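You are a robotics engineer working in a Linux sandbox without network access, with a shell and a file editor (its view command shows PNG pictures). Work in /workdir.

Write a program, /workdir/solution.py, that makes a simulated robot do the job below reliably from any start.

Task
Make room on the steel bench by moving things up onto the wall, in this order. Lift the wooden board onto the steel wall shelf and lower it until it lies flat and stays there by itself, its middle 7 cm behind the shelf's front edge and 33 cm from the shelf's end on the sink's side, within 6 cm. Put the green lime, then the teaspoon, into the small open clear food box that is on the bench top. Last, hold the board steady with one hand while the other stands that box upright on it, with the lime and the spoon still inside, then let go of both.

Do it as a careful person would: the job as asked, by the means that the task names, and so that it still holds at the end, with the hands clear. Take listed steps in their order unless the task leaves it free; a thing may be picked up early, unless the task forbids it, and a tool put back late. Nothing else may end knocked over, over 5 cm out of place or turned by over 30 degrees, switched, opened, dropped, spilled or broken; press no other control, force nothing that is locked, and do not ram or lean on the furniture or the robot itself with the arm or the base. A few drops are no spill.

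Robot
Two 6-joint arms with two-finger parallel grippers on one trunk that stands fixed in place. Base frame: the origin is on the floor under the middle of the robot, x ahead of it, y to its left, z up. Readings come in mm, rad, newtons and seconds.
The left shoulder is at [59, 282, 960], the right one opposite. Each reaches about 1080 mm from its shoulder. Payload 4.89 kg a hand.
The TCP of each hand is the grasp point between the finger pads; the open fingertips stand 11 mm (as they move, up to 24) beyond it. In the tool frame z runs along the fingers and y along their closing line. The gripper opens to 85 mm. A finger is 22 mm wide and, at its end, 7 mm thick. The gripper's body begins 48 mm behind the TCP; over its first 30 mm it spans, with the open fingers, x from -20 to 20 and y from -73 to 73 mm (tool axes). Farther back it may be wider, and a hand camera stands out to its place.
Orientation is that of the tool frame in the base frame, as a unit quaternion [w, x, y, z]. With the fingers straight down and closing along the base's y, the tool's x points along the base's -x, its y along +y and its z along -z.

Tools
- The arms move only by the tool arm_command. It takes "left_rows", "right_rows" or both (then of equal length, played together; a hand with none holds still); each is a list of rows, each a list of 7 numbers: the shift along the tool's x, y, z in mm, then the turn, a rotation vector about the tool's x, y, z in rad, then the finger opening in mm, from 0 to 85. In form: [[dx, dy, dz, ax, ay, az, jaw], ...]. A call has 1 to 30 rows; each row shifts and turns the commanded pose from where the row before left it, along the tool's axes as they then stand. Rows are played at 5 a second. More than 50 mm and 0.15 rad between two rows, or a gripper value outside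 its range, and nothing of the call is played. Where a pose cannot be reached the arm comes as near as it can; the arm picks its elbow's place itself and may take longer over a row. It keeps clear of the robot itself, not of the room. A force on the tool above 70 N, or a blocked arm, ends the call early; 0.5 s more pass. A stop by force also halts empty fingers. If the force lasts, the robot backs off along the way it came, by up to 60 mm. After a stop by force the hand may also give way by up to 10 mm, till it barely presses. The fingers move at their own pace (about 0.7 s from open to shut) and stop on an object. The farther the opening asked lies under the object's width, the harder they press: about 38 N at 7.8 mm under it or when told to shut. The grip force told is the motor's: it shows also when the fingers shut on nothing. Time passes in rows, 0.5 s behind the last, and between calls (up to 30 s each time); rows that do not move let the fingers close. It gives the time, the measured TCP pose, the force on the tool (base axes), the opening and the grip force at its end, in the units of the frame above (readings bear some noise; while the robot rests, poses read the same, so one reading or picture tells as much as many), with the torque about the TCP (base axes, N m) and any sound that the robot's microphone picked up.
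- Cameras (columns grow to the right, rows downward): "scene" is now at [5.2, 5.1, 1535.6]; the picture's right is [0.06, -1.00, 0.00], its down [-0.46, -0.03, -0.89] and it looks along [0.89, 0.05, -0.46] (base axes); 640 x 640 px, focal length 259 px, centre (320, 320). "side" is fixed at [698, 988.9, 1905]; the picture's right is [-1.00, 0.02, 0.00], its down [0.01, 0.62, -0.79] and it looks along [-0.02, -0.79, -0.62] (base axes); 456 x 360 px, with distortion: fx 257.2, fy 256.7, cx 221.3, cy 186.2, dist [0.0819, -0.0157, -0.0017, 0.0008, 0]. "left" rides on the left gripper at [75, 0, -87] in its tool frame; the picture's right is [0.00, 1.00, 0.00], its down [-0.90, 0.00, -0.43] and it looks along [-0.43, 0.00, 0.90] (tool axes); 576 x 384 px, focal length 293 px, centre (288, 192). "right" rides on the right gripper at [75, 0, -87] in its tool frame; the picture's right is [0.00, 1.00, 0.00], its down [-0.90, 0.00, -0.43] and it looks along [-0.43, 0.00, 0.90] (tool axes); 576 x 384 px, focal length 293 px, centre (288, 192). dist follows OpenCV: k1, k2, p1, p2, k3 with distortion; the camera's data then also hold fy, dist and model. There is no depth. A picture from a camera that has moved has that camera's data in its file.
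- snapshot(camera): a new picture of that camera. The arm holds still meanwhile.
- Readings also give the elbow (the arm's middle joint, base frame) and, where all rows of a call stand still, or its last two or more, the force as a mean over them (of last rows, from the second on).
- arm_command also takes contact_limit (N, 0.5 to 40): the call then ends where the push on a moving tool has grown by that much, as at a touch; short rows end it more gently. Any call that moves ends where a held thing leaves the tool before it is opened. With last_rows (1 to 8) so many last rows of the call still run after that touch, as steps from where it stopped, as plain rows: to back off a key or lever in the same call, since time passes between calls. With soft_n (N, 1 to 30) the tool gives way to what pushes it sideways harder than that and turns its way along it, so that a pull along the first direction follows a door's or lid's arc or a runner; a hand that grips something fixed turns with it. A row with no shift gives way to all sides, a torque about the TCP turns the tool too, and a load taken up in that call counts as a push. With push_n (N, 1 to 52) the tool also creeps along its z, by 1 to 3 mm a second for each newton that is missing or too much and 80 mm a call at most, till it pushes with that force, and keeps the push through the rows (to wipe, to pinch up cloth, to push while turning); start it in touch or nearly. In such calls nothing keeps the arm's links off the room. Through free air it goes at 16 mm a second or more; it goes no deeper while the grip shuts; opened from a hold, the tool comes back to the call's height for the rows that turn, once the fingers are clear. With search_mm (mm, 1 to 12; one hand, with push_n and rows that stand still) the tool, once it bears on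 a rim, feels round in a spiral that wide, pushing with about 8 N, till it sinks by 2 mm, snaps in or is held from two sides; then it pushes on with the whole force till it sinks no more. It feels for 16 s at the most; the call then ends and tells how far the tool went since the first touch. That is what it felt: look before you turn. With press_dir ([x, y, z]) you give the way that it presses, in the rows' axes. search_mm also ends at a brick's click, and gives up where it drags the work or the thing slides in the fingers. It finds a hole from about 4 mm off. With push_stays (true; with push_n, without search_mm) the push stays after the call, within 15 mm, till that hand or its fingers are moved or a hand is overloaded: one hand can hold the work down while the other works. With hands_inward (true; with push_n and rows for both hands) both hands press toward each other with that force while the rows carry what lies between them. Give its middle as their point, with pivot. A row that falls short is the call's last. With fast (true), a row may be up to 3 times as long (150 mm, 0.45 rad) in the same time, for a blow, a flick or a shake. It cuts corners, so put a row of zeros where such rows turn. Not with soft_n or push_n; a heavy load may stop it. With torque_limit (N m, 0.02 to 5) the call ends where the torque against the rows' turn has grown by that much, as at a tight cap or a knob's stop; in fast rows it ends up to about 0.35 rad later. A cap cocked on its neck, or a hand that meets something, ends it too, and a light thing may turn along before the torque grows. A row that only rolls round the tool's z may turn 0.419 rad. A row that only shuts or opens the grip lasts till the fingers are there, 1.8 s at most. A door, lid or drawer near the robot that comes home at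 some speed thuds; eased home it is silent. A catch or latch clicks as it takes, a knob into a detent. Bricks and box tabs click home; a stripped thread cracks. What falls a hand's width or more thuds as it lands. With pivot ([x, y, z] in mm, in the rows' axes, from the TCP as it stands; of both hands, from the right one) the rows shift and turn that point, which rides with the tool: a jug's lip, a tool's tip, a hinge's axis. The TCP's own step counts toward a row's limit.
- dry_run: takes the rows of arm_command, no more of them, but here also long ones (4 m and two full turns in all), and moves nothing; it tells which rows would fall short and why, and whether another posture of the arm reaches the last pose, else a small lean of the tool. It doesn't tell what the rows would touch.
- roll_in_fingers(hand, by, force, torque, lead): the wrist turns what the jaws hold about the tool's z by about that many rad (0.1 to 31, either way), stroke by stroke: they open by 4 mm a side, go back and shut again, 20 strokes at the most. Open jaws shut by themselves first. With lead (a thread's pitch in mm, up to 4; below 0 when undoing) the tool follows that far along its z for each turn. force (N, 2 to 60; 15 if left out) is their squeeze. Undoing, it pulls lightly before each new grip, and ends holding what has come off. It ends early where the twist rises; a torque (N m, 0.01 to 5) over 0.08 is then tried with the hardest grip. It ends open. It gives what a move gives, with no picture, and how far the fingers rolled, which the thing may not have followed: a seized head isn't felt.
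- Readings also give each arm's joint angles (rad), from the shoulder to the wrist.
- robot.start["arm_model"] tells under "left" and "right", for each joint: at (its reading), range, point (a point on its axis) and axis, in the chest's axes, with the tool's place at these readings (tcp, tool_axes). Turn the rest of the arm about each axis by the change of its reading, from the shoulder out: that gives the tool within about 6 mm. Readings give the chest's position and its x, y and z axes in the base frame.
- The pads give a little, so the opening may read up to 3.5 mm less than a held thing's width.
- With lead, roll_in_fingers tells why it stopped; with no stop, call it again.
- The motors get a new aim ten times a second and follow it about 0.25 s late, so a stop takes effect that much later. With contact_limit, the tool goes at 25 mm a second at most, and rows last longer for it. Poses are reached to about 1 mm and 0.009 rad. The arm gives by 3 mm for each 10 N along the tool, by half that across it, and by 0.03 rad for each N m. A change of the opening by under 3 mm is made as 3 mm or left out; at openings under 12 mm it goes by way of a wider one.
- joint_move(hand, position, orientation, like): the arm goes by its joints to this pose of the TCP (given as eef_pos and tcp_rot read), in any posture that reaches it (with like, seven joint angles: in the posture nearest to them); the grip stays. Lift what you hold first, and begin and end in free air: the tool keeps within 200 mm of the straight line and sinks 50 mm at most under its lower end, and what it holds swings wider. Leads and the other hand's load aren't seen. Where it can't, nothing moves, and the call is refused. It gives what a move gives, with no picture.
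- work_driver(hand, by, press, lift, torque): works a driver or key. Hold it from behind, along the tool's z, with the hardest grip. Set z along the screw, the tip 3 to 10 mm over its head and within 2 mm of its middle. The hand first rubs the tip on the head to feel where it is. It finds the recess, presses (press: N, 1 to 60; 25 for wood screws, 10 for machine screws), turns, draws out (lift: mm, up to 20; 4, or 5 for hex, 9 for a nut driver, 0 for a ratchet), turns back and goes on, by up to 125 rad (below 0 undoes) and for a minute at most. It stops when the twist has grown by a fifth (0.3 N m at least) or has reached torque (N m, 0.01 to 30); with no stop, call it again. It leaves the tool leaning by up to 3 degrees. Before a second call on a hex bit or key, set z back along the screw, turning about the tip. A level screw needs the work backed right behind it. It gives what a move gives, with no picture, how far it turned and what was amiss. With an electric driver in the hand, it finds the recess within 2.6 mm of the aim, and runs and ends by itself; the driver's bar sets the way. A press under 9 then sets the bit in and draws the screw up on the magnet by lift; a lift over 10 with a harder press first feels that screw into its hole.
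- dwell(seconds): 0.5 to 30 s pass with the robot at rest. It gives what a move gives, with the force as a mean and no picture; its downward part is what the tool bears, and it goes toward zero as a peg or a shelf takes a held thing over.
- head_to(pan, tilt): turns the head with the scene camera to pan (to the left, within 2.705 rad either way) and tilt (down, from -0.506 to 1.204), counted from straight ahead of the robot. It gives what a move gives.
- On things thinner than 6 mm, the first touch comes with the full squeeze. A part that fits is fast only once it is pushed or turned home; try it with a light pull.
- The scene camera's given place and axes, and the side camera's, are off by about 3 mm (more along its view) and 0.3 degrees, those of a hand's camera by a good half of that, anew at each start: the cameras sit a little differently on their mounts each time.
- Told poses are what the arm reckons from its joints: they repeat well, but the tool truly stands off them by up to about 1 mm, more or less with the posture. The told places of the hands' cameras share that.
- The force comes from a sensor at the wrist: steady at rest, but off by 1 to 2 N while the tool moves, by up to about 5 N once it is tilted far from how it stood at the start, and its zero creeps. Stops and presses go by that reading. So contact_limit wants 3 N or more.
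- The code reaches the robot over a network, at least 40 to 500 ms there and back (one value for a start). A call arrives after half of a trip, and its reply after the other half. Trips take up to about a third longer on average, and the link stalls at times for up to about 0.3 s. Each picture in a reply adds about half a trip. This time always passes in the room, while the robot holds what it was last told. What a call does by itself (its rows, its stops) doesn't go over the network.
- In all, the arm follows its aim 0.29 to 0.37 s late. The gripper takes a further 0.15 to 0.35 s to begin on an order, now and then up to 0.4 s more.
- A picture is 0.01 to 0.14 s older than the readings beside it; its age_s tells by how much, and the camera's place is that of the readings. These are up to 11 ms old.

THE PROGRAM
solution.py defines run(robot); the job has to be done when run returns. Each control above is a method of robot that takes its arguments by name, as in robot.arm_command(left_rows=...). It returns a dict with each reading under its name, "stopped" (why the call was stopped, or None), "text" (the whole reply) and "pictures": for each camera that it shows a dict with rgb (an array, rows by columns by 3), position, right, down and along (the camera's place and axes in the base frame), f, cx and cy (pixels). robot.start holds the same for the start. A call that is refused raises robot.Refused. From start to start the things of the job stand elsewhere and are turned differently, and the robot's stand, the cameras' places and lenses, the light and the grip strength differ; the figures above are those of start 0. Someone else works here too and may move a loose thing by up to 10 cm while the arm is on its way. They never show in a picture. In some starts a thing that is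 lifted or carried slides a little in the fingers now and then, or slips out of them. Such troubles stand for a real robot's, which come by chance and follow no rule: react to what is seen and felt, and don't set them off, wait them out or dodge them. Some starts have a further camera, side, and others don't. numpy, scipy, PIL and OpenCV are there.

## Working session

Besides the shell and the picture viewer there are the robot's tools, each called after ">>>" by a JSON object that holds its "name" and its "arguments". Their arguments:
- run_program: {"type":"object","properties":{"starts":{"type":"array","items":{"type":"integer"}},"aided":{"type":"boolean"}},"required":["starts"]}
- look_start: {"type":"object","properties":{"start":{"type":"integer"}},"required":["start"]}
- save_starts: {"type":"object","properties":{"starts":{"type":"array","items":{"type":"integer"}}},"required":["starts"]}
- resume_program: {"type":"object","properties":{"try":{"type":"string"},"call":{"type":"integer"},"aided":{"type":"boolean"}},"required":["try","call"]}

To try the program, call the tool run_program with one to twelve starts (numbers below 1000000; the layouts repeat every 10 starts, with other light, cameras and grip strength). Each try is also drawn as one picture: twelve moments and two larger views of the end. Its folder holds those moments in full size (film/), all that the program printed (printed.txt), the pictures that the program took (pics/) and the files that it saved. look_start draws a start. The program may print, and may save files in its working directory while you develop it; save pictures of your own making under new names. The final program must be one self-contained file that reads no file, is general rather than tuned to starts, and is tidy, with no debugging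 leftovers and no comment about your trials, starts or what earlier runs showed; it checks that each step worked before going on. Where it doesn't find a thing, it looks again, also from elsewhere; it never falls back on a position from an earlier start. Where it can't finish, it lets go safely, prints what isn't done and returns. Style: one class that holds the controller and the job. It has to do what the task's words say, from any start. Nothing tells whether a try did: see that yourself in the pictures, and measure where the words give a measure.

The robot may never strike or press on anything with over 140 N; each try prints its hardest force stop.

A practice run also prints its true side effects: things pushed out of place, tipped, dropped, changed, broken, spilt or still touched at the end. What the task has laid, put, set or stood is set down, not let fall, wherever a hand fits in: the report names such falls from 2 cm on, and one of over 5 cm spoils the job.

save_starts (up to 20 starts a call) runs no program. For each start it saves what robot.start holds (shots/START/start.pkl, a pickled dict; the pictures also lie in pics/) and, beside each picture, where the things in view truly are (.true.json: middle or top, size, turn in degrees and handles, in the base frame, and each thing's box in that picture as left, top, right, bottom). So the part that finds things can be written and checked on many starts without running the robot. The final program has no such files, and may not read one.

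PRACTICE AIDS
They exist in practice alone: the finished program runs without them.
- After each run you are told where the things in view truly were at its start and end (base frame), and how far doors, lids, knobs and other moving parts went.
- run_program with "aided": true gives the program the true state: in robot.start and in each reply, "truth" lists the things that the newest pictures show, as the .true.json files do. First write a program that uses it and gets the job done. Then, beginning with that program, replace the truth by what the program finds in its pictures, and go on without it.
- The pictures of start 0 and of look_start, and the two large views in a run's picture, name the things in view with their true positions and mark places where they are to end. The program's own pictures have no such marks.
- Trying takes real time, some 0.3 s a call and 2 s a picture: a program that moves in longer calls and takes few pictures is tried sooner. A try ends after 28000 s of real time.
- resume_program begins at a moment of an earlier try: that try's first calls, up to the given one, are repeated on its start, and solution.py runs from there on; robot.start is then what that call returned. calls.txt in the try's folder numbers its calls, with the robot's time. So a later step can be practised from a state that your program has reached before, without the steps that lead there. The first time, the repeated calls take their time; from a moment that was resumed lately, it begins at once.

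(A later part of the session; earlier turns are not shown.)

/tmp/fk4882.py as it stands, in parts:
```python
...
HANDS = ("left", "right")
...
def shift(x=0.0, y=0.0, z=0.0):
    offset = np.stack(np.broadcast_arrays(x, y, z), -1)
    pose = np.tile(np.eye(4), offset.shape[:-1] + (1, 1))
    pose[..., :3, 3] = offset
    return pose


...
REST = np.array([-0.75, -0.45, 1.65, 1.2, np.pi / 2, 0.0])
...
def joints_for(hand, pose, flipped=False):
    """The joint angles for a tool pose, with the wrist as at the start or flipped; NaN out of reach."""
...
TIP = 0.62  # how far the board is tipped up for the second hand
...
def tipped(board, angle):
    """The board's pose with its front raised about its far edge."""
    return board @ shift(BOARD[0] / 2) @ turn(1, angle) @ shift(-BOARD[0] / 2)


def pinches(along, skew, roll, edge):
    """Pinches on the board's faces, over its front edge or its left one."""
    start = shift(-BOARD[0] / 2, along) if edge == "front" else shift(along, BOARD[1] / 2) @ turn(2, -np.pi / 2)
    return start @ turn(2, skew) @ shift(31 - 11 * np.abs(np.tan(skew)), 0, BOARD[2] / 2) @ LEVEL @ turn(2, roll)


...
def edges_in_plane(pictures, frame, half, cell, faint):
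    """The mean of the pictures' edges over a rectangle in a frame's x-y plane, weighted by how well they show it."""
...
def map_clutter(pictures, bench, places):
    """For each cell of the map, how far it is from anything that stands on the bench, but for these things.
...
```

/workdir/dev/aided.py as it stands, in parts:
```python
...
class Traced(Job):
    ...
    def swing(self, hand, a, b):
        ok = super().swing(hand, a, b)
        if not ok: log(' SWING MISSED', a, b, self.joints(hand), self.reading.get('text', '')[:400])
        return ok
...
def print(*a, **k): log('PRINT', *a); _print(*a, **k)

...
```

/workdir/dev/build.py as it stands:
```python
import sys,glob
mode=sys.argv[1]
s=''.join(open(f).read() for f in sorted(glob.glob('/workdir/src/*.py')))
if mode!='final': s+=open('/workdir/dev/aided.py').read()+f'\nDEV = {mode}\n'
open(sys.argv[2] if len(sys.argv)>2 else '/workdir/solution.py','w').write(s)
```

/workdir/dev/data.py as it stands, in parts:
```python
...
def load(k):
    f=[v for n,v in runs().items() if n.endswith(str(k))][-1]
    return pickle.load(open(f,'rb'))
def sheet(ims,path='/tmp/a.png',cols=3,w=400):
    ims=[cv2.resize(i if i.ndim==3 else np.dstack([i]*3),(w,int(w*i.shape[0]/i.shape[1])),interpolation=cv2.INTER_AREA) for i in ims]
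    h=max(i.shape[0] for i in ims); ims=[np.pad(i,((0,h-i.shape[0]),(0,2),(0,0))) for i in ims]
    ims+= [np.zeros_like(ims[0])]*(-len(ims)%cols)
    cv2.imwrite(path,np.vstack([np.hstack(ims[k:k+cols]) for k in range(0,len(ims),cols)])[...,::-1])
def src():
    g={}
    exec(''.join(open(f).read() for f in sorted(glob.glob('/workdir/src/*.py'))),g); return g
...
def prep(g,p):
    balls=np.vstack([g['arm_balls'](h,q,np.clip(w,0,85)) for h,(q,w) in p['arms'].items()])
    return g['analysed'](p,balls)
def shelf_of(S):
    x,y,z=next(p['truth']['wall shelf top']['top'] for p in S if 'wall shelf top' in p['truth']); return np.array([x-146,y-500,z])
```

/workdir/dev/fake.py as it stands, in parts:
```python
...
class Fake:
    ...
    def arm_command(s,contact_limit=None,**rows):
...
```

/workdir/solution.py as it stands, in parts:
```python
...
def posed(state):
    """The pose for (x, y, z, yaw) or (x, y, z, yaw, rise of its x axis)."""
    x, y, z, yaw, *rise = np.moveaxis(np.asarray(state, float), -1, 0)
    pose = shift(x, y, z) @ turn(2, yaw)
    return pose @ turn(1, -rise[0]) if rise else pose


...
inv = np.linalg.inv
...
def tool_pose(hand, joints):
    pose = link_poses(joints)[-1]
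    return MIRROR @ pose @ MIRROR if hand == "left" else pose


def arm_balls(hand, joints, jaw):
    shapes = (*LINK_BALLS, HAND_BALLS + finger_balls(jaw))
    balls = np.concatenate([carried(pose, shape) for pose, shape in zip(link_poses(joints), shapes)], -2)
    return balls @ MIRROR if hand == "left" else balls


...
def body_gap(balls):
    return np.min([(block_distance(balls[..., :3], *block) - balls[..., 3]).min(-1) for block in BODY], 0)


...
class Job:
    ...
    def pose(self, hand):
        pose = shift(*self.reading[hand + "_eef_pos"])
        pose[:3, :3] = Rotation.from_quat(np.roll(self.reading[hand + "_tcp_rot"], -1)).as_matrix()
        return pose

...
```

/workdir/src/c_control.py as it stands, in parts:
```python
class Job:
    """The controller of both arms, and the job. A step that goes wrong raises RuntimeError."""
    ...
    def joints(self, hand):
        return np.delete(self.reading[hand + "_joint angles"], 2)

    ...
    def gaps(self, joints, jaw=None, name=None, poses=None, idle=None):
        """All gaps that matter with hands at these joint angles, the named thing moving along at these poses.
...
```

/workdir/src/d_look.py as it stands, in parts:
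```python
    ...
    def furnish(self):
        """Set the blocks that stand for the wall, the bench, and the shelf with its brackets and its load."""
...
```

```bash
cd /workdir && dev/lg runs/017_start122/log.txt | grep -n -v "^ t[0-9.]* n[0-9]* [RL] " | cut -c1-200 | head -80
```

```text
5: view 0 scene [ 5 -0 1534.] [ 0.88 -0 -0.48]
6: fit board 1 0.98 err [5 1 3 0]
7: match bench 1 0.14 [555.3 68.05 902.61 0 ]
8: match shelf 1 0.43 [ 555.3 74.05 1394.61 1.57]
11: view 1 R [ 241 -432 1264.] [ 0.52 0 -0.86]
13: view 2 R [ 242 -183 1265.] [ 0.51 0 -0.86]
17: view 3 L [ 241 68 1265.] [ 0.52 0 -0.86]
19: view 4 L [ 240 318 1265.] [ 0.52 -0 -0.86]
21: view 5 L [ 240 569 1264.] [ 0.52 -0 -0.85]
23: t53.8 n12 SHORT stopped in row 9 (L hand): the arm was blocked; the commanded pose is now the measured one L p[ 395 795 1298.] F[0.4, 0.4, 0.8] M[-0.05, 0.07, 0.0] w85.3 g0.0
24: SWING MISSED [-1.13 0.3 0.73 0.58 1.54 -1.72] [-1.38 0.42 0.67 0.41 1.03 -2.58] [-1.28 0.38 0.7 0.48 1.22 -2.25] clock: 53.8
25:L_eef_pos: [395.4, 794.6, 1298.3]
26:L_tcp_rot: [0.22, 0.393, 0.857, -0.251]
27:L_wrist_force: [0.4, 0.4, 0.8]
28:L_moment: [-0.05, 0.07, 0.0]
29:L_gripper_width: 85.3
30:L_grasp_force: 0.0
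31:L_joint angles: [-1.283, 0.377, 0.0, 0.698, 0.478, 1.222, -2.251]
32:L_elbow: [110.9, 568.2, 1355.1]
33:R_eef_pos: [355.2, -513.3, 1242.3]
34:R_tcp_rot: [0.001, 0.365, 0.931, 0.001]
35:R_wr
36: t57.9 n2 SHORT stopped in row 2 (L hand): the arm was blocked (upper arm on something outside); the commanded pose is now the measured one L p[ 395 795 1298.] F[0.6, 0.5, 0.8] M[-0.07, 0.09, -0.03
37: t59.1 n3 SHORT stopped in row 2 (L hand): the arm was blocked (upper arm on something outside); the commanded pose is now the measured one L p[ 396 795 1299.] F[0.2, 0.8, 1.2] M[-0.06, 0.05, 0.01]
38: SWING MISSED [-1.25 0.34 0.72 0.51 1.26 -2.23] [-1.19 0.24 0.81 0.62 1.3 -2.08] [-1.28 0.37 0.7 0.48 1.23 -2.25] clock: 59.1
39:L_eef_pos: [395.9, 794.7, 1298.6]
40:L_tcp_rot: [0.217, 0.396, 0.857, -0.248]
41:L_wrist_force: [0.2, 0.8, 1.2]
42:L_moment: [-0.06, 0.05, 0.01]
43:L_gripper_width: 85.3
44:L_grasp_force: 0.1
45:L_joint angles: [-1.279, 0.374, 0.0, 0.698, 0.483, 1.227, -2.25]
46:L_elbow: [111.1, 567.1, 1356.0]
47:R_eef_pos: [354.8, -512.9, 1242.7]
48:R_tcp_rot: [0.002, 0.365, 0.931, 0.0]
49:R_wri
50: t61.1 n5 SHORT stopped in row 2 (L hand): the arm was blocked (upper arm on something outside); the commanded pose is now the measured one L p[ 396 793 1298.] F[0.3, 0.6, 0.7] M[-0.09, 0.05, 0.0] 
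51: SWING MISSED [-1.28 0.37 0.7 0.48 1.23 -2.25] [-1.12 0.25 0.82 0.53 1.4 -2.08] [-1.28 0.37 0.7 0.49 1.23 -2.25] clock: 61.1
52:L_eef_pos: [396.2, 793.4, 1298.3]
53:L_tcp_rot: [0.215, 0.396, 0.857, -0.249]
54:L_wrist_force: [0.3, 0.6, 0.7]
55:L_moment: [-0.09, 0.05, 0.0]
56:L_gripper_width: 85.3
57:L_grasp_force: 0.0
58:L_joint angles: [-1.278, 0.37, 0.0, 0.703, 0.487, 1.229, -2.248]
59:L_elbow: [111.0, 564.9, 1356.0]
60:R_eef_pos: [354.7, -512.9, 1242.7]
61:R_tcp_rot: [0.002, 0.365, 0.931, 0.0]
62:R_wris
63: t63.0 n6 SHORT stopped in row 2 (L hand): the arm was blocked (upper arm on something outside); the commanded pose is now the measured one L p[ 396 792 1298.] F[0.3, 0.7, 1.5] M[-0.03, 0.09, -0.01
64: SWING MISSED [-1.28 0.37 0.7 0.49 1.23 -2.25] [-1.12 0.27 0.72 0.5 1.42 -2.21] [-1.28 0.37 0.71 0.49 1.23 -2.25] clock: 63.0
65:L_eef_pos: [396.0, 792.3, 1298.5]
66:L_tcp_rot: [0.214, 0.398, 0.857, -0.249]
67:L_wrist_force: [0.3, 0.7, 1.5]
68:L_moment: [-0.03, 0.09, -0.01]
69:L_gripper_width: 85.3
70:L_grasp_force: 0.1
71:L_joint angles: [-1.276, 0.368, 0.0, 0.707, 0.487, 1.23, -2.248]
72:L_elbow: [111.0, 564.2, 1356.9]
73:R_eef_pos: [354.7, -512.8, 1242.7]
74:R_tcp_rot: [0.002, 0.365, 0.931, 0.0]
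75:R_wr
76: t65.2 n6 SHORT stopped in row 2 (L hand): the arm was blocked (upper arm on something outside); the commanded pose is now the measured one L p[ 398 787 1300.] F[0.5, 0.6, 1.4] M[-0.02, 0.08, -0.01
77: SWING MISSED [-1.28 0.37 0.71 0.49 1.23 -2.25] [-1.07 0.23 0.79 0.53 1.39 -1.97] [-1.26 0.36 0.71 0.49 1.24 -2.23] clock: 65.2
78:L_eef_pos: [398.4, 786.6, 1299.7]
79:L_tcp_rot: [0.206, 0.396, 0.859, -0.251]
80:L_wrist_force: [0.5, 0.6, 1.4]
81:L_moment: [-0.02, 0.08, -0.01]
82:L_gripper_width: 85.3
83:L_grasp_force: 0.1
84:L_joint angles: [-1.264, 0.361, 0.0, 0.709, 0.489, 1.239, -2.229]
85:L_elbow: [112.0, 561.1, 1357.0]
86:R_eef_pos: [355.5, -512.7, 1242.6]
87:R_tcp_rot: [0.002, 0.365, 0.931, 0.0]
88:R_w
89: t67.1 n17 SHORT stopped in row 3 (L hand): the arm was blocked; the commanded pose is now the measured one L p[ 399 784 1300.] F[0.3, 0.8, 1.0] M[-0.08, 0.05, 0.01] w85.3 g0.1
90: SWING MISSED [-1.26 0.36 0.71 0.49 1.24 -2.23] [-0.74 0.08 0.96 0.09 1.67 -1.65] [-1.26 0.36 0.71 0.49 1.24 -2.22] clock: 67.1
91:L_eef_pos: [399.0, 784.3, 1299.6]
92:L_tcp_rot: [0.202, 0.397, 0.859, -0.253]
93:L_wrist_force: [0.3, 0.8, 1.0]
```

View /workdir/runs/017_start122/film.png

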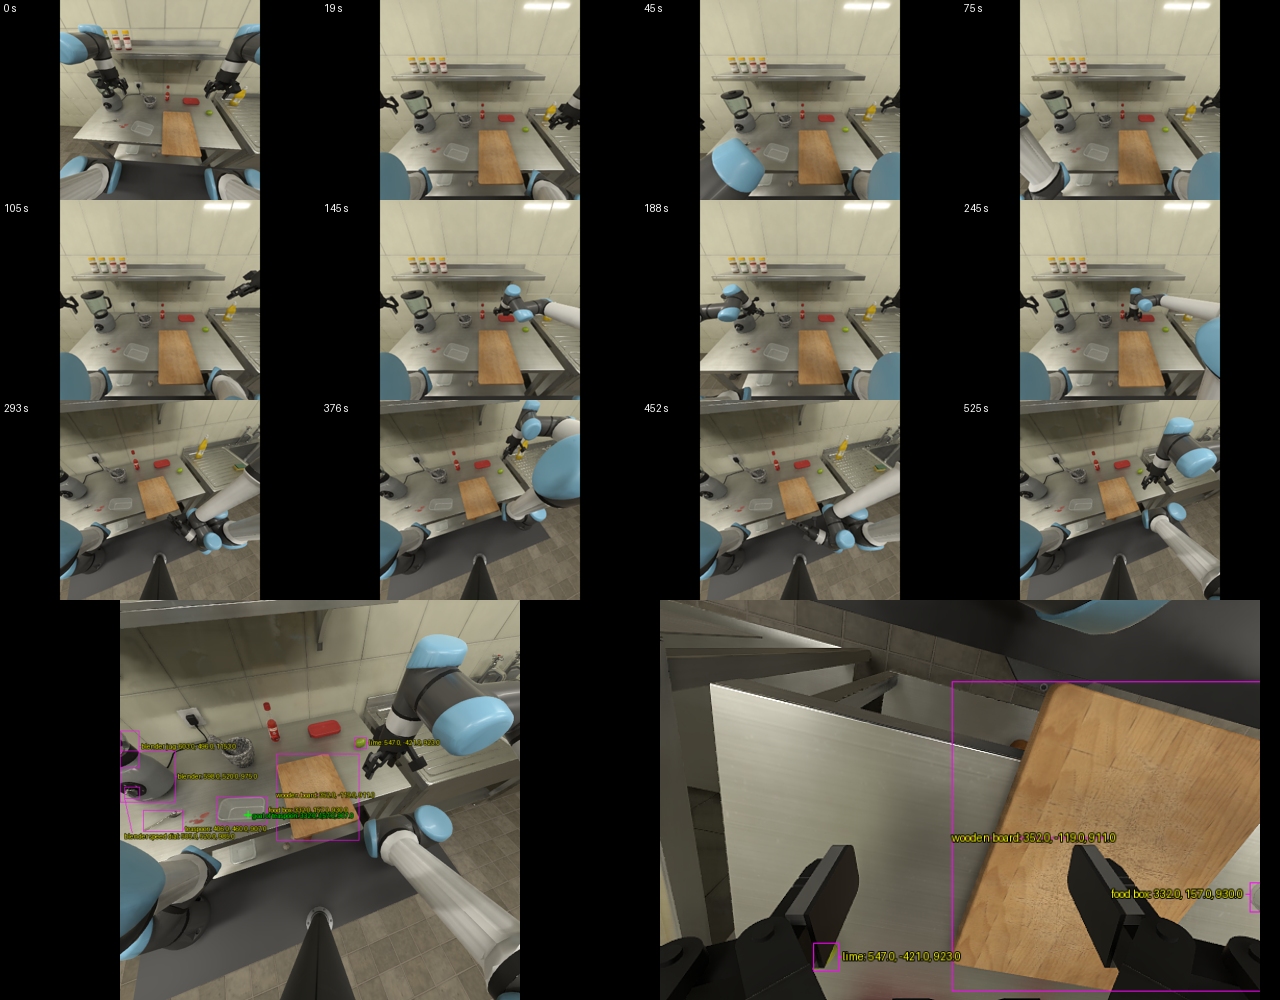

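```bash
cd /workdir && python - <<'E'
s=open('dev/aided.py').read()
s=s.replace(", self.joints(hand), self.reading.get('text', '')[:400])",", self.joints(hand))")
open('dev/aided.py','w').write(s)
E
grep -v "^left_\|^right_\|^right_wr" runs/017_start122/log.txt | sed -n '/view 6/,$p' | grep -v "^   t[0-9.]* n[0-9]*   " | dev/lg | cut -c1-210 | head -64; echo; grep -B3 -A1 -m1 "could not be tipped" runs/017_start122/log.txt | cut -c1-300;  grep -B5 -m1 "PRINT" runs/017_start129/log.txt | cut -c1-330
```

```text
 view 6 L [ 217 -2 1267.] [ 0.92 0.28 -0.28]
 view 7 L [ 231 176 1266.] [ 0.89 -0.38 -0.27]
 view 8 R [ 287 -430 1375.] [ 0.8 0.25 -0.55]
 view 9 R [ 247 -322 1322.] [ 0.87 -0.27 -0.41]
 fit board 10 0.98 err [ 1 0 -1 0]
 match bench 9 0.2 [537.8 70.69 898.57 0 ]
 match shelf 1 0.45 [ 537.8 82.69 1399.57 1.57]
 view 10 R [ 569 -428 1215.] [-0.01 -0 -1 ]
 view 11 R [ 570 -180 1215.] [-0.02 0 -1 ]
 view 12 L [ 570 70 1217.] [-0.01 0 -1 ]
 view 13 L [ 573 331 1217.] [-0.02 0 -1 ]
 view 14 L [ 570 571 1216.] [ 0.15 0.16 -0.98]
locate box
 match box 15 0.45 err [1 1 0 1]
locate lime
 fit lime 15 0.91 err [ 0 -1 -2 0]
locate spoon
 match spoon 15 0.71 err [-158 -827 0 163]
surveyed bench [537.8 70.69 898.57 0 ] shelf [ 555.41 -426.97 1410.13]
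draw_board_out
 plan board 43.39 R False grip [208 0 27.] z [ 0 0 -1.] x [-1 0 -0.] goal [ 347.74 -117.05 898.57 -0 0 ] cpu 0.11
locate board
 view 15 R [ 284 -91 1181.] [ 0.43 -0.15 -0.89]
 view 16 R [ 297 -166 1181.] [ 0.36 0.28 -0.89]
 fit board 2 0.99 err [ 0 0 -3 0]
lift_board
 pinch R True [-158.07 -3.02 11 ] z [0.88 0.48 0 ] x [ 0.48 -0.88 0 ]
 pinch L False [ 9 108.38 11 ] z [ 0.64 -0.76 0 ] x [-0.76 -0.64 0 ]
pinch R [-158.07 -3.02 11 -1.07 0 ]
 view 17 scene [ -22 -21 1490.] [ 0.48 -0.16 -0.86]
 view 18 R [ 97 -261 908.] [0.58 0.81 0 ]
 fit board 2 0.97 err [ 7 1 -2 0]
close R board
 t304.1 n33 SHORT R p[ 200 -122 913.] F[-4.2, -2.8, -10.3] M[0.16, -0.47, -0.02] w22.0 g31.6
PRINT Mishap: the board could not be tipped up.
let_go
release R
 t308.8 n6 SHORT R p[ 199 -122 914.] F[-2.3, -1.8, -3.5] M[0.22, -0.34, 0.28] w51.7 g0.1
take_stock
 view 19 scene [ -22 -21 1491.] [ 0.49 -0.16 -0.86]
 fit board 1 0.96 err [6 1 0 0]
see_inside
 view 20 L [ 269 203 1184.] [ 0.36 -0.26 -0.9 ]
 view 21 L [ 260 127 1184.] [ 0.41 0.17 -0.9 ]
 match box 2 0.53 err [1 1 0 1]
 fit lime 2 0.0 err [-214 579 3 -16]
 inside spoon 2 0.26 err [ -53 -314 0 -16]
 view 22 L [ 262 191 1184.] [ 0.4 -0.19 -0.89]
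 view 23 L [ 266 115 1184.] [ 0.38 0.24 -0.89]
 match box 2 0.53 err [1 1 0 1]
 fit lime 2 0.0 err [-214 579 3 -16]
 inside spoon 2 0.26 err [ -52 -298 0 144]
locate lime
 view 24 R [ 445 -365 1166.] [ 0.5 -0.29 -0.82]
 view 25 R [ 443 -477 1166.] [ 0.51 0.27 -0.82]
 fit lime 2 0.96 err [ 0 -1 -3 2]
locate spoon
 view 26 R [ 181 -324 1182.] [ 0.37 -0.24 -0.9 ]
 view 27 R [ 175 -401 1181.] [ 0.41 0.19 -0.89]
 match spoon 2 0.63 err [-161 -764 0 167]
draw_board_out
lift_board
 pinch R True [-158.07 -3.02 11 ] z [0.88 0.48 0 ] x [ 0.48 -0.88 0 ]
 pinch L False [ 9 108.38 11 ] z [ 0.64 -0.76 0 ] x [-0.76 -0.64 0 ]

close right board
   t302.3 n6    right p[ 200. -122.  911.] q[ 1.2   0.06  2.78  1.26 -2.27  1.57] F[0.4, 0.4, 0.7] M[-0.84, 0.59, -0.01] w22.0 g32.1
   t304.1 n33 SHORT   right p[ 200. -122.  913.] q[ 1.2   0.03  2.77  1.22 -2.27  1.58] F[-4.2, -2.8, -10.3] M[0.16, -0.47, -0.02] w22.0 g31.6
PRINT Mishap: the board could not be tipped up.
let_go
   t257.2 n45    left p[ 615.  -71. 1037.] q[ 0.45  0.46  1.91  3.45  1.3  -1.3 ] F[-0.7, -0.7, 1.5] M[0.3, 0.14, 0.09] w52.4 g0.0
   t258.4 n2    left p[ 615.  -71. 1037.] q[ 0.45  0.46  1.91  3.45  1.29 -1.3 ] F[-0.5, -0.7, 1.6] M[0.32, 0.16, 0.08] w52.4 g0.0
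   t259.7 n2    left p[ 615.  -71. 1037.] q[ 0.45  0.46  1.91  3.45  1.29 -1.3 ] F[-0.5, -0.9, 1.4] M[0.31, 0.14, 0.1] w52.4 g0.0
   t263.4 n10 SHORT stopped in row 10 (left hand): the force on the tool changed by as much as was asked; the commanded pose now lies on the row's line, as far along as the tool got  left p[ 653. -106. 1010.] q[ 0.47  0.6   1.76  3.45  1.3  -1.29] F[0.5, 0.3, 1.6] M[0.25, 0.21, -0.04] w52.4 g0.1
   t265.5 n6    left p[ 610.  -67. 1040.] q[ 0.44  0.44  1.93  3.45  1.28 -1.31] F[0.1, -1.2, 0.8] M[0.28, 0.12, 0.08] w52.4 g0.2
PRINT Mishap: the fingers met something on their way to the board.
```

```bash
cd /workdir && grep -v "^   t\| plan \|^ view" runs/017_start129/log.txt | sed -n '/slide_board/,$p' | cut -c1-100 | head -56; grep -A12 "^ pinch right" runs/016_start112/log.txt | cut -c1-170 | head -16;  grep -B12 -A3 -m1 "found no way" runs/017_start122/log.txt | cut -c1-200
```

```text
slide_board
release right
 fit board 1 0.93 err [ 10 -13   0  -1]
put_in_box lime
ready_box
take box
still_there box left
 match box 1 0.2 err [-117   84    0   48]
 match box 2 0.17 err [-116   60    0   48]
locate box
 match box 2 0.57 err [-1  4  0  0]
still_there box left
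 match box 1 0.28 err [2 0 0 0]
close left box
carry box [626.06   0.68 923.87   0.52   0.  ]
lower box [626.06   0.68 898.87   0.52   0.  ]
release left
see_inside
 match box 2 0.54 err [2 3 0 0]
take lime
still_there lime right
 fit lime 1 0.89 err [-2  0 -2 -3]
close right lime
carry lime [646.89  12.6  970.87   1.85   0.  ]
still_there box right
 match box 1 0.23 err [ -2   9   0 -12]
lower lime [646.16  13.61 909.87   1.75   0.  ]
release right
see_inside
 match box 2 0.55 err [-1  4  0 -1]
 fit lime 2 0.95 err [ 0  3 -3 -9]
put_in_box spoon
ready_box
take spoon
still_there spoon left
 match spoon 1 1.07 err [ 0  1  0 -1]
feel_bench left
close left spoon
carry spoon [ 620.74    0.74 1005.14   -2.46   -0.7 ]
still_there box left
 match box 1 0.3 err [ 0  1  0 -1]
lower spoon [621.32  -0.37 944.14  -2.46  -0.7 ]
release left
see_inside
 match box 2 0.54 err [ 0  3  0 -1]
 fit lime 2 0.78 err [ 1  3 -3 -7]
 inside spoon 2 0.49 err [ 7  2  0 -5]
stand_box
ready_box
 pinch left False [-116.    108.38   11.  ] z [ 0.64 -0.76  0.  ] x [-0.76 -0.64  0.  ]
pinch left [-116.    108.38   11.     -2.44    0.  ]
 fit board 2 0.95 err [10 -6 -2  0]
close left board
take box
still_there box right
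 match box 1 0.19 err [ 55 -70   0  -1]
 pinch right True [-158.07   11.98   11.  ] z [0.88 0.48 0.  ] x [ 0.48 -0.88  0.  ]
 pinch left False [  9.11 111.29  11.  ] z [ 0.72 -0.7   0.  ] x [ 0.7   0.72 -0.  ]
pinch right [-158.07   11.98   11.     -1.07    0.  ]
   t83.4 n6    right p[ 358. -514. 1242.] q[-0.75 -0.45  1.65  1.2   1.57 -0.  ] F[-0.4, -0.7, 0.0] M[0.1, -0.07, 0.01] w52.4 g0.1
   t93.0 n26    right p[ 373.  -34. 1284.] q[ 0.05 -0.39  2.    1.61  0.22  0.4 ] F[-3.9, -2.3, 1.5] M[-0.2, -0.2, -0.71] w52.4 g0.1
   t103.2 n37    right p[  94. -173. 1258.] q[ 1.56 -0.28  2.68  2.4  -2.32  1.2 ] F[-5.0, 0.9, 0.3] M[0.04, 0.54, -0.15] w52.4 g0.1
   t108.2 n22    right p[ 144. -137.  911.] q[ 1.53  0.09  2.73  1.26 -2.6   1.57] F[-3.1, -1.6, -0.9] M[0.02, -0.11, -0.14] w52.4 g0.0
   t109.3 n2    right p[ 144. -137.  911.] q[ 1.53  0.09  2.73  1.26 -2.6   1.57] F[-3.0, -1.4, -0.9] M[0.02, -0.11, -0.16] w52.4 g0.1
 truth board [360.0, -117.0, 911.0] 180.0 0 [900.0, 922.0]
   t112.1 n2    right p[ 144. -137.  911.] q[ 1.53  0.09  2.73  1.26 -2.6   1.57] F[-3.0, -1.4, -1.1] M[0.03, -0.13, -0.15] w52.4 g0.1
   t115.7 n10    right p[ 201. -105.  911.] q[ 1.23  0.09  2.73  1.26 -2.3   1.57] F[-3.0, -0.4, -1.2] M[0.03, -0.17, -0.26] w52.1 g0.1
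close right board
   t118.1 n6    right p[ 201. -105.  911.] q[ 1.23  0.09  2.73  1.24 -2.3   1.57] F[-2.2, -0.1, -1.6] M[0.03, -0.19, -0.18] w22.1 g38.0
   t510.1 n9    right p[ 513. -366. 1043.] q[-0.21 -0.12  1.95  1.85  1.52 -0.16] F[-0.3, -0.1, 0.2] M[0.02, -0.05, 0.01] w85.3 g0.1
   t512.3 n6    right p[ 520. -430. 1093.] q[-0.38 -0.21  1.93  1.85  1.47 -0.66] F[0.2, -0.2, -0.6] M[0.01, 0.04, 0.02] w85.3 g0.1
 view 36 right [ 435. -456. 1166.] [ 0.55  0.16 -0.82]
 fit lime 2 0.95 err [ 1 -1 -3  1]
locate spoon
   t516.5 n8    right p[ 416. -361. 1115.] q[-0.25 -0.45  2.02  1.66  1.52 -0.12] F[-0.1, -0.2, -0.6] M[0.05, -0.01, 0.02] w85.3 g0.1
   t519.7 n11    right p[ 243. -302. 1096.] q[-0.08 -0.83  2.17  1.36  1.58  0.67] F[0.3, -0.2, 0.2] M[0.04, 0.04, 0.0] w85.3 g0.1
 view 37 right [ 187. -251. 1182.] [ 0.33 -0.3  -0.89]
   t524.0 n12    right p[ 242. -305. 1096.] q[-0.13 -0.85  2.17  1.34  1.56 -0.37] F[0.4, 0.3, -0.1] M[-0.04, 0.05, 0.01] w85.3 g0.0
 view 38 right [ 168. -325. 1182.] [ 0.43  0.11 -0.89]
 match spoon 2 0.51 err [-237 -667    0  -13]
draw_board_out
PRINT Mishap: the right arm found no way.
let_go
take_stock
PRINT Mishap: the right arm found no way.
```

```bash
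cd /workdir && cat > dev/replay.py <<'E'
import sys,time; sys.path.insert(0,'/workdir/dev')
from data import *
g=src(); globals().update({k:v for k,v in g.items() if not k.startswith('__')})
np.set_printoptions(suppress=True,precision=2,linewidth=200)
def job_at(S,k,clutter=True):
    p=S[k]; j=Job.__new__(Job); j.reading={}; j.held={}; j.origin={}; j.contents={}; j.mishaps=0
    for h,(q,w) in p['arms'].items(): j.reading[h+'_joint angles']=np.insert(q,2,0); j.reading[h+'_gripper_width']=w
    j.jaw={h:85. for h in HANDS}; j.place=dict(p['place']); j.bench=p['bench']; j.shelf=shift(*shelf_of(S)); j.furnish(); j.clutter=None
    if clutter:
        V=[prep(g,x) for x in S if 'survey' in x['by']]; j.clutter=map_clutter(V,j.bench,S[len(V)]['place'])
    return j
E
cat > /tmp/t.py <<'E'
exec(open('/workdir/dev/replay.py').read())
S=load(122); j=job_at(S,38); q=j.joints('right')
print(j.gaps({'right':np.array([q,REST])}).round()); print(j.gaps({'right':np.linspace(q,REST,12)}).min(-1))
B=S[19]['place']['board']; grip=pinches(-15,0.5,0,'front') ; grip=[x for x in (pinches(np.array(-15.),np.array(.5),np.array(r),'front') for r in (0,np.pi))]
for G in grip: print(G[:3,3],joints_for('right',tipped(B,np.linspace(0,TIP,6))@G,True))
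E
python /tmp/t.py; grep -v "^   t\| plan \|^ view" runs/017_start129/log.txt | sed -n '/slide_board/,$p' | cut -c1-100 | sed -n 57,80p; grep -A3 "^close right board" runs/016_start112/log.txt | cut -c1-170
```

```text
[[354. 106. 103. 206. 169. 557. 186. 341. 403. 591. 164. 366. 313. 172. 383. 531. 105. 261. 374. 553.  47. 355. 369.  97. 346.]
 [224. 172. 111. 250.  72. 414. 333. 153. 259. 674. 385. 611. 329. 365. 385. 423.  36. 166. 283. 605.  19. 357. 316.  34. 346.]]
[47.02 40.46 34.37 28.86 24.04 20.06 17.05 15.12 14.37 14.82 16.45 19.19]
[-158.07   -3.02   11.  ] [[ 1.19  0.07  2.78  1.27 -2.26 -1.57]
 [ 1.15 -0.25  2.67  0.72 -2.21 -1.43]
 [ 1.06 -0.42  2.55  0.3  -2.1  -1.32]
 [ 0.92 -0.52  2.42 -0.02 -1.94 -1.26]
 [ 0.74 -0.55  2.28 -0.28 -1.74 -1.24]
 [ 0.57 -0.52  2.13 -0.5  -1.55 -1.26]]
[-158.07   -3.02   11.  ] [[ 1.19  0.07  2.78  1.27 -2.26  1.57]
 [ 1.15 -0.25  2.67  0.72 -2.21  1.71]
 [ 1.06 -0.42  2.55  0.3  -2.1   1.82]
 [ 0.92 -0.52  2.42 -0.02 -1.94  1.88]
 [ 0.74 -0.55  2.28 -0.28 -1.74  1.9 ]
 [ 0.57 -0.52  2.13 -0.5  -1.55  1.89]]
 match box 2 0.19 err [ 55 -70   0  -1]
locate box
 match box 2 0.55 err [-1 -1  0 -1]
still_there box right
 match box 1 0.15 err [14 61  0 15]
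 match box 2 0.19 err [-141   44    0   59]
close right box
carry box [ 814.91 -217.12 1455.23    0.47    0.  ]
lower box [ 814.91 -217.12 1430.23    0.47    0.  ]
release right
release left
take_stock
 fit board 1 0.76 err [ 10 -12   0   0]
 fit board 1 0.77 err [ 15 -12  -1  -1]
 fit board 6 0.0 err [ -37  275 -509  -53]
PRINT Mishap: the board isn't to be seen.
let_go
take_stock
 fit board 1 0.77 err [ 16 -11  -1  -1]
 fit board 1 0.76 err [ 17 -13  -2  -1]
 fit board 6 0.0 err [-156  169 -509   40]
PRINT Mishap: the board isn't to be seen.
let_go
take_stock
close right board
   t118.1 n6    right p[ 201. -105.  911.] q[ 1.23  0.09  2.73  1.24 -2.3   1.57] F[-2.2, -0.1, -1.6] M[0.03, -0.19, -0.18] w22.1 g38.0
   t126.1 n33    right p[ 271. -105. 1105.] q[ 0.65 -0.46  2.09 -0.48 -1.62  1.93] F[-2.2, -1.8, -10.0] M[0.2, 0.0, -0.06] w22.1 g37.6
pinch left [  9.11 111.29  11.     0.8   -0.  ]
```

```bash
cd /workdir && grep -n "30[0-9]\.[0-9]" runs/017_start122/calls.txt | head -5 | cut -c1-250; python - <<'E'
import pickle
d=pickle.load(open('/workdir/shots/0/start.pkl','rb'))
print([j['range'] for j in d['arm_model']['right']['joints']] if 'joints' in d['arm_model']['right'] else d['arm_model']['right'])
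E
```

```text
89:89 302.3 s arm_command
90:90 304.1 s arm_command
91:91 307.5 s arm_command
92:92 308.8 s arm_command
{'at': [0.00873, -0.06615, 0.0, 1.41215, 1.34565, 1.5708, 0.00873], 'range': [[-2.96706, 2.96706], [-1.65806, 1.95477], [0.0, 0.0], [0.03491, 2.86234], [-1.15192, 4.76475], [-2.96706, 2.96706], [-3.05433, 3.05433]], 'point': [[60.0, -420.0, 0.0], [58.8, -282.0, 0.0], [58.8, -282.0, 0.0], [31.9, -413.2, 424.1], [414.0, -409.9, 511.4], [412.9, -282.9, 511.4], [512.8, -282.0, 411.4]], 'axis': [[0.0, 0.0, 1.0], [-0.0088, 1.0, 0.0], [0.0, 0.0, 0.0], [-0.0088, 1.0, 0.0], [0.0088, -1.0, 0.0], [-1.0, -0.0088, 0.0003], [-0.0003, 0.0001, -1.0]], 'slides': [False, False, False, False, False, False, False], 'tcp': [512.8, -282.0, 269.4], 'tool_axes': [[-1.0, -0.0001, 0.0003], [-0.0001, 1.0, 0.0001], [-0.0003, 0.0001, -1.0]]}
```

```bash
cd /workdir && cp solution.py /tmp/sol_keep.py && cat > /tmp/probe.py <<'E'
def run(robot):
    j=Job(robot); j.jaw['right']=0.0
    B=posed([359,-118,898.5,0]); T=j.pose('right'); G=inv(B)@T
    part=np.linspace(0,1,31)[1:]; part=part*part*(3-2*part)
    poses=np.array([T,*(tipped(B,TIP*part)@G)]); st=inv(poses[:-1])@poses[1:]
    rows=np.c_[st[:,:3,3],Rotation.from_matrix(st[:,:3,:3]).as_rotvec(),np.zeros(30)].tolist()
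    print(robot.dry_run(right_rows=rows)['text'][:600])
    t=robot.arm_command(right_rows=rows)['text']; print([l for l in t.split('\n') if not l.startswith(('left_','chest','head'))])
E
python dev/build.py final && python - <<'E'
s=open('/workdir/solution.py').read(); open('/workdir/solution.py','w').write(s+open('/tmp/probe.py').read())
E
```

```text
(no output)
```

>>> {"name": "resume_program", "arguments": {"try": "017_start122", "call": 89}}

```text
start 122: the program ran to its end; ended at 305 s after 2 calls; force stops 0; side effects: blender jug was pushed out of place; board is still touched; picture: runs/018_start122/film.png
truly, at the start (base frame, mm): wooden board middle [360.0, -117.0, 911.0], turned 180.0 degrees; wall shelf top top [696.0, 70.0, 1410.0], turned -90.0 degrees; lime middle [547.0, -421.0, 923.0], turned -88.0 degrees; food box middle [332.0, 157.0, 930.0], turned 75.0 degrees; teaspoon middle [406.0, 460.0, 907.0], turned -75.0 degrees; board top [360.0, -117.0, 922.0], turned 180.0 degrees; blender lid middle [598.0, 520.0, 1262.0], turned -90.0 degrees; blender jug middle [598.0, 495.0, 1153.0], turned -90.0 degrees; chilli jar middle [648.0, 260.0, 1460.0], turned -69.0 degrees; paprika jar middle [648.0, 330.0, 1460.0], turned -76.0 degrees; pestle middle [625.0, 174.0, 994.0], turned -94.0 degrees; blender speed dial middle [505.0, 520.0, 985.0], turned to 0.0 degrees (shut 0.0, open 120.0); oregano jar middle [648.0, 400.0, 1460.0], turned -83.0 degrees; blender drive middle [598.0, 520.0, 1046.0], turned to -0.0 degrees (shut 0.0, open 180.0); lid middle [648.0, 260.0, 1504.0], turned -69.0 degrees; lid middle [648.0, 330.0, 1504.0], turned -76.0 degrees
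truly, at the end (base frame, mm): wooden board middle [352.0, -119.0, 912.0], turned 180.0 degrees; wall shelf top top [696.0, 70.0, 1410.0], turned -90.0 degrees; lime middle [547.0, -421.0, 923.0], turned -88.0 degrees; food box middle [332.0, 157.0, 930.0], turned 75.0 degrees; teaspoon middle [406.0, 460.0, 907.0], turned -75.0 degrees; board top [352.0, -119.0, 923.0], turned 180.0 degrees; blender lid middle [615.0, 517.0, 1262.0], turned -140.0 degrees; blender jug middle [603.0, 496.0, 1153.0], turned -124.0 degrees; blender speed dial middle [505.0, 520.0, 985.0], turned to 0.0 degrees (shut 0.0, open 120.0); blender drive middle [598.0, 520.0, 1046.0], turned to -0.0 degrees (shut 0.0, open 180.0); cumin jar middle [648.0, 470.0, 1460.0], turned -90.0 degrees; blender middle [598.0, 520.0, 975.0], turned -90.0 degrees; oregano jar middle [648.0, 400.0, 1460.0], turned -83.0 degrees; lid middle [648.0, 470.0, 1504.0], turned -90.0 degrees; paprika jar middle [648.0, 330.0, 1460.0], turned -76.0 degrees; lid middle [648.0, 400.0, 1504.0], turned -83.0 degrees
truly, parts that move: blender speed dial turns from 0 (shut) to 120 (open) degrees: 0 at the start, 0 to 0 on the way, 0 at the end; blender drive turns from 0 (shut) to 180 (open) degrees: -0 at the start, -0 to -0 on the way, -0 at the end
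right hand would fall short: row 4, 5, 6, 7, 8, 9, 10, 11, 12, 13, 14, 15, 16, 17, 18, 19, 20, 21, 22, 23, 24, 25, 26, 27, 28 (row 4: the arm would meet the robot's body; short by 4.0 mm and 0.017 rad; another posture of the arm reaches the last pose)
['clock: 304.6', 'right_eef_pos: [200.2, -121.7, 913.3]', 'right_tcp_rot: [-0.606, 0.61, -0.364, 0.358]', 'right_wrist_force: [-4.2, -2.4, -10.9]', 'right_moment: [0.23, -0.35, -0.15]', 'right_gripper_width: 22.0', 'right_grasp_force: 31.7', 'right_joint angles: [1.197, 0.033, 0.0, 2.768, 1.218, -2.269, 1.583]', 'right_elbow: [58.7, -405.0, 1384.9]', "right hand out of reach, approached as far as the arm can: row 4 (row 4: the arm would meet the robot's body; short by 4.0 mm and 0.017 rad)", "right joints allow a turn about the tool's z of: [1.396, -4.538]", 'hardest press of base, trunk or arm so far: 95 N', 'stops so far: 8']
```

```bash
cd /workdir && cp /tmp/sol_keep.py solution.py; cat > /tmp/t.py <<'E'
exec(open('/workdir/dev/replay.py').read())
S=load(122); j=job_at(S,19,False)
for q0 in ([1.2,0.06,2.78,1.26,-2.27,1.57],[1.23,0.09,2.73,1.24,-2.3,1.57]):
    T=tool_pose('right',np.array(q0)); B=posed([359,-118,900,0]); G=inv(B)@T
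    Q=joints_for('right',tipped(B,np.array([0,.01,.02,.05,.1,.15,.2,.3,.4,.62]))@G,True)
    A=arm_balls('right',Q,22)
    for q,a in zip(Q,A):
        d=np.linalg.norm(a[15:,None,:3]-a[None,:9,:3],axis=-1)-a[15:,None,3]-a[None,:9,3]; i,k=np.unravel_index(d.argmin(),d.shape)
        print(q,'pair',i+15,k,d.min().round(),'base',d[:,:3].min().round(),np.unravel_index(d[:,:3].argmin(),(len(d),3)),'body',body_gap(a[5:]).round(), a[i+15].round())
E
python /tmp/t.py | sed 's/np.int64//g'
```

```text
[ 1.2   0.06  2.78  1.26 -2.27  1.57] pair 19 3 23.0 base 38.0 ((0), (0)) body 38.0 [ -30. -249.  910.   48.]
[ 1.2   0.03  2.77  1.21 -2.27  1.58] pair 19 3 21.0 base 41.0 ((0), (0)) body 42.0 [ -29. -249.  916.   48.]
[ 1.2  -0.    2.76  1.16 -2.27  1.59] pair 19 3 19.0 base 43.0 ((0), (0)) body 46.0 [ -29. -249.  921.   48.]
[ 1.19 -0.09  2.74  1.02 -2.26  1.63] pair 19 3 14.0 base 52.0 ((0), (0)) body 58.0 [ -28. -249.  938.   48.]
[ 1.18 -0.2   2.7   0.8  -2.24  1.69] pair 19 3 11.0 base 69.0 ((0), (0)) body 79.0 [ -26. -249.  967.   48.]
[ 1.15 -0.3   2.65  0.61 -2.21  1.74] pair 19 3 14.0 base 81.0 ((4), (0)) body 99.0 [ -22. -249.  995.   48.]
[ 1.11 -0.37  2.6   0.44 -2.16  1.79] pair 19 3 22.0 base 85.0 ((4), (0)) body 120.0 [ -16. -249. 1023.   48.]
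[ 1.02 -0.48  2.49  0.14 -2.05  1.85] pair 19 3 49.0 base 101.0 ((4), (0)) body 142.0 [  -1. -249. 1078.   48.]
[ 0.89 -0.54  2.39 -0.1  -1.9   1.89] pair 19 4 83.0 base 128.0 ((4), (0)) body 151.0 [  19. -249. 1131.   48.]
[ 0.56 -0.53  2.13 -0.51 -1.54  1.88] pair 19 5 140.0 base 205.0 ((8), (0)) body 158.0 [  82. -249. 1239.   48.]
[ 1.23  0.09  2.73  1.24 -2.3   1.57] pair 19 3 42.0 base 58.0 ((0), (0)) body 39.0 [ -28. -232.  912.   48.]
[ 1.23  0.06  2.72  1.19 -2.3   1.58] pair 19 3 40.0 base 60.0 ((0), (0)) body 43.0 [ -28. -232.  917.   48.]
[ 1.23  0.03  2.72  1.15 -2.3   1.6 ] pair 19 3 38.0 base 63.0 ((0), (0)) body 47.0 [ -28. -232.  923.   48.]
[ 1.22 -0.04  2.69  1.01 -2.29  1.63] pair 19 3 35.0 base 71.0 ((0), (0)) body 60.0 [ -27. -232.  940.   48.]
[ 1.21 -0.15  2.65  0.81 -2.27  1.69] pair 19 3 32.0 base 87.0 ((0), (0)) body 80.0 [ -24. -232.  968.   48.]
[ 1.18 -0.23  2.6   0.62 -2.24  1.75] pair 19 3 34.0 base 96.0 ((4), (0)) body 101.0 [ -20. -232.  996.   48.]
[ 1.15 -0.3   2.56  0.46 -2.2   1.8 ] pair 19 3 41.0 base 99.0 ((4), (0)) body 121.0 [ -15. -232. 1024.   48.]
[ 1.07 -0.4   2.46  0.17 -2.09  1.87] pair 19 3 66.0 base 115.0 ((4), (0)) body 125.0 [   1. -232. 1079.   48.]
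[ 0.95 -0.46  2.35 -0.07 -1.96  1.92] pair 19 4 97.0 base 141.0 ((4), (0)) body 134.0 [  21. -232. 1131.   48.]
[ 0.65 -0.47  2.1  -0.48 -1.62  1.93] pair 19 5 149.0 base 216.0 ((8), (0)) body 148.0 [  84. -232. 1239.   48.]
```

```bash
cd /workdir && head -c 900 runs/004_start20/log.txt; echo; echo ---; head -c 1500 runs/005_start20/log.txt; echo; tail -12 runs/005_start20/solution.py | cut -c1-200
```

```text
grip 18.6 18.6 0.0
like [ 0.87  0.44  2.14  4.16  2.09 -1.57]
[0.869, 0.087, 0.0, 1.943, 0.463, -2.089, 1.567]
like [ 0.14 -0.55  2.41  0.29 -1.61  1.57]
[0.134, -0.555, 0.0, 2.414, 0.291, -1.602, 1.571]
-- -0.35 0.1 43
up None [661.0, -168.0, 942.0] -180.0 2 ('l', [0.3, -2.0, -6.4], [0.2, 0.8, 0.7], 24.3, 22.4) ('r', [-0.1, 1.9, -8.5], [-0.2, 0.9, -0.8], 23.6, 22.1)
up2 None [633.0, -165.0, 1024.0] -179.0 2 ('l', [2.0, 0.9, -6.5], [0.1, 0.5, 0.2], 24.3, 22.2) ('r', [-1.6, -0.6, -7.6], [-0.0, 1.3, 0.0], 22.0, 23.1)
tilt None [618.0, -166.0, 1095.0] -179.0 27 ('l', [0.4, -1.5, -7.3], [-0.2, 0.2, 0.2], 23.9, 21.8) ('r', [0.1, 1.6, -7.6], [-0.1, 1.5, -0.3], 22.8, 22.7)
-- -0.55 0.55 44
up None [665.0, -166.0, 943.0] -179.0 2 ('l', [0.2, -2.1, -6.4], [0.2, 0.9, 0.5], 23.2, 21.7) ('r', [-0.2, 1.6, -7.1], [-0.2, 1.1, -0.5], 22.0, 22.2)
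up2 None [638.0, -156.0, 1009.0] -179.0 8 ('l', [-0.6, 7.3
---
like [ 0.63 -0.27  2.26  0.42 -2.2  -1.57]
[0.634, -0.271, 0.0, 2.257, 0.415, -2.203, -1.571]
0 25 pushed [0. 0.] 0.62/-9/22 0.99/-10/22 0.97/-11/24 1.02/-11/26 1.06/-11/27 1.13/-11/30
0 34 pushed [0. 0.] 0.60/-10/22 1.30/-12/22 1.12/-12/26 1.16/-11/28 1.03/-11/30 0.93/-11/33
0 40 pushed [0. 0.] 0.81/-10/22 1.34/-12/23 1.21/-11/28 1.14/-12/30 1.18/-11/32 1.04/-11/36
0 44 pushed [0. 0.] 0.67/-10/24 1.19/-12/24 1.19/-12/30 1.16/-12/32 1.11/-12/35 0.81/-10/40
0 48 pushed [0. 0.] 0.27/-10/25 1.43/-14/26 1.33/-13/31 1.15/-6/30 1.12/-13/36 0.71/-12/41
0 52 pushed [3. 0.] 0.26/-10/25 0.92/-12/25 1.60/-13/26 1.20/-13/32 1.04/-13/37 0.89/-11/41
0.3 30 pushed [0. 0.] 0.56/-10/22 1.11/-12/22 1.16/-11/26 1.07/-11/27 0.97/-12/30 0.89/-11/32
0.3 42 pushed [11.  2.] 0.21/-10/25 1.43/-13/25 1.42/-14/27 1.32/-13/29 1.36/-13/32 1.17/-13/36
0.55 26 pushed [0. 0.] 0.72/-9/22 1.21/-10/24 1.23/-10/25 1.10/-10/26 1.11/-10/27 1.11/-10/30
0.55 37 pushed [12.  3.] 0.31/-9/25 0.92/-11/25 1.37/-13/25 1.45/-13/29 1.33/-13/32 1.27/-12/36
0.8 28 pushed [0. 0.] 0.87/-10/22 1.19/-10/23 1.16/-10/25 1.10/-11/27 1.16/-11/29 1.25/-11/31

        if depth in(44,): g.snap('right')
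        # drag to a fixed overhang
        p=g.cmd[h][0]+[640-c1[0],-167-c1[1],0]; R=rz(-by)@R
        g.go(h,p,R,step=10,hold=2)
        out=[]
        for dz in (12,20,28,36,50,70):
            g.go(h,p+[0,0,dz],step=4,hold=3); L=g.last
            out.append(f"{L[h+'_moment'][1]-M0[1]:.2f}/{L[h+'_wrist_force'][2]-F0[2]:.0f}/{L[h+'_gripper_width']:.0f}")
        print(yaw,depth,'pushed',(c1-c)[:2],*out)
        g.go(h,p,step=10,hold=3)
        g.go(h,jaw=50,hold=4)
        g.go(h,p-100*R[:,2])
```

```bash
cd /workdir && cat > /tmp/t.py <<'E'
exec(open('/workdir/dev/replay.py').read())
o=[]
for k,n in ((122,10),(129,14),(113,13)):
    S=load(k); sh=shelf_of(S); V=[prep(g,p) for p in S[1:n]]; B=shift(sh[0],sh[1]+500,899)
    L=edges_in_plane(V,B,(360,660),2.5,0.15); o.append((np.clip(L[...,2],0,1)*255).astype('u1').T[::-1,::-1])
    prof=L[40:-40,:,0].mean(0); x=(np.arange(len(prof))-len(prof)//2)*2.5
    print(k,[(a,round(float(b),2)) for a,b in zip(x,prof) if b>0.08])
sheet(o,cols=3,w=520)
E
python /tmp/t.py | sed 's/np.float64//g'
```

```text
122 [((-315.0), 0.24), ((-312.5), 0.63), ((-310.0), 0.33), ((-305.0), 0.25), ((-302.5), 0.61), ((-300.0), 0.44)]
129 [((-307.5), 0.17), ((-305.0), 0.2), ((-302.5), 0.52), ((-300.0), 0.46)]
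113 [((-307.5), 0.1), ((-305.0), 0.32), ((-302.5), 0.44), ((-300.0), 0.35), ((-297.5), 0.17)]
```

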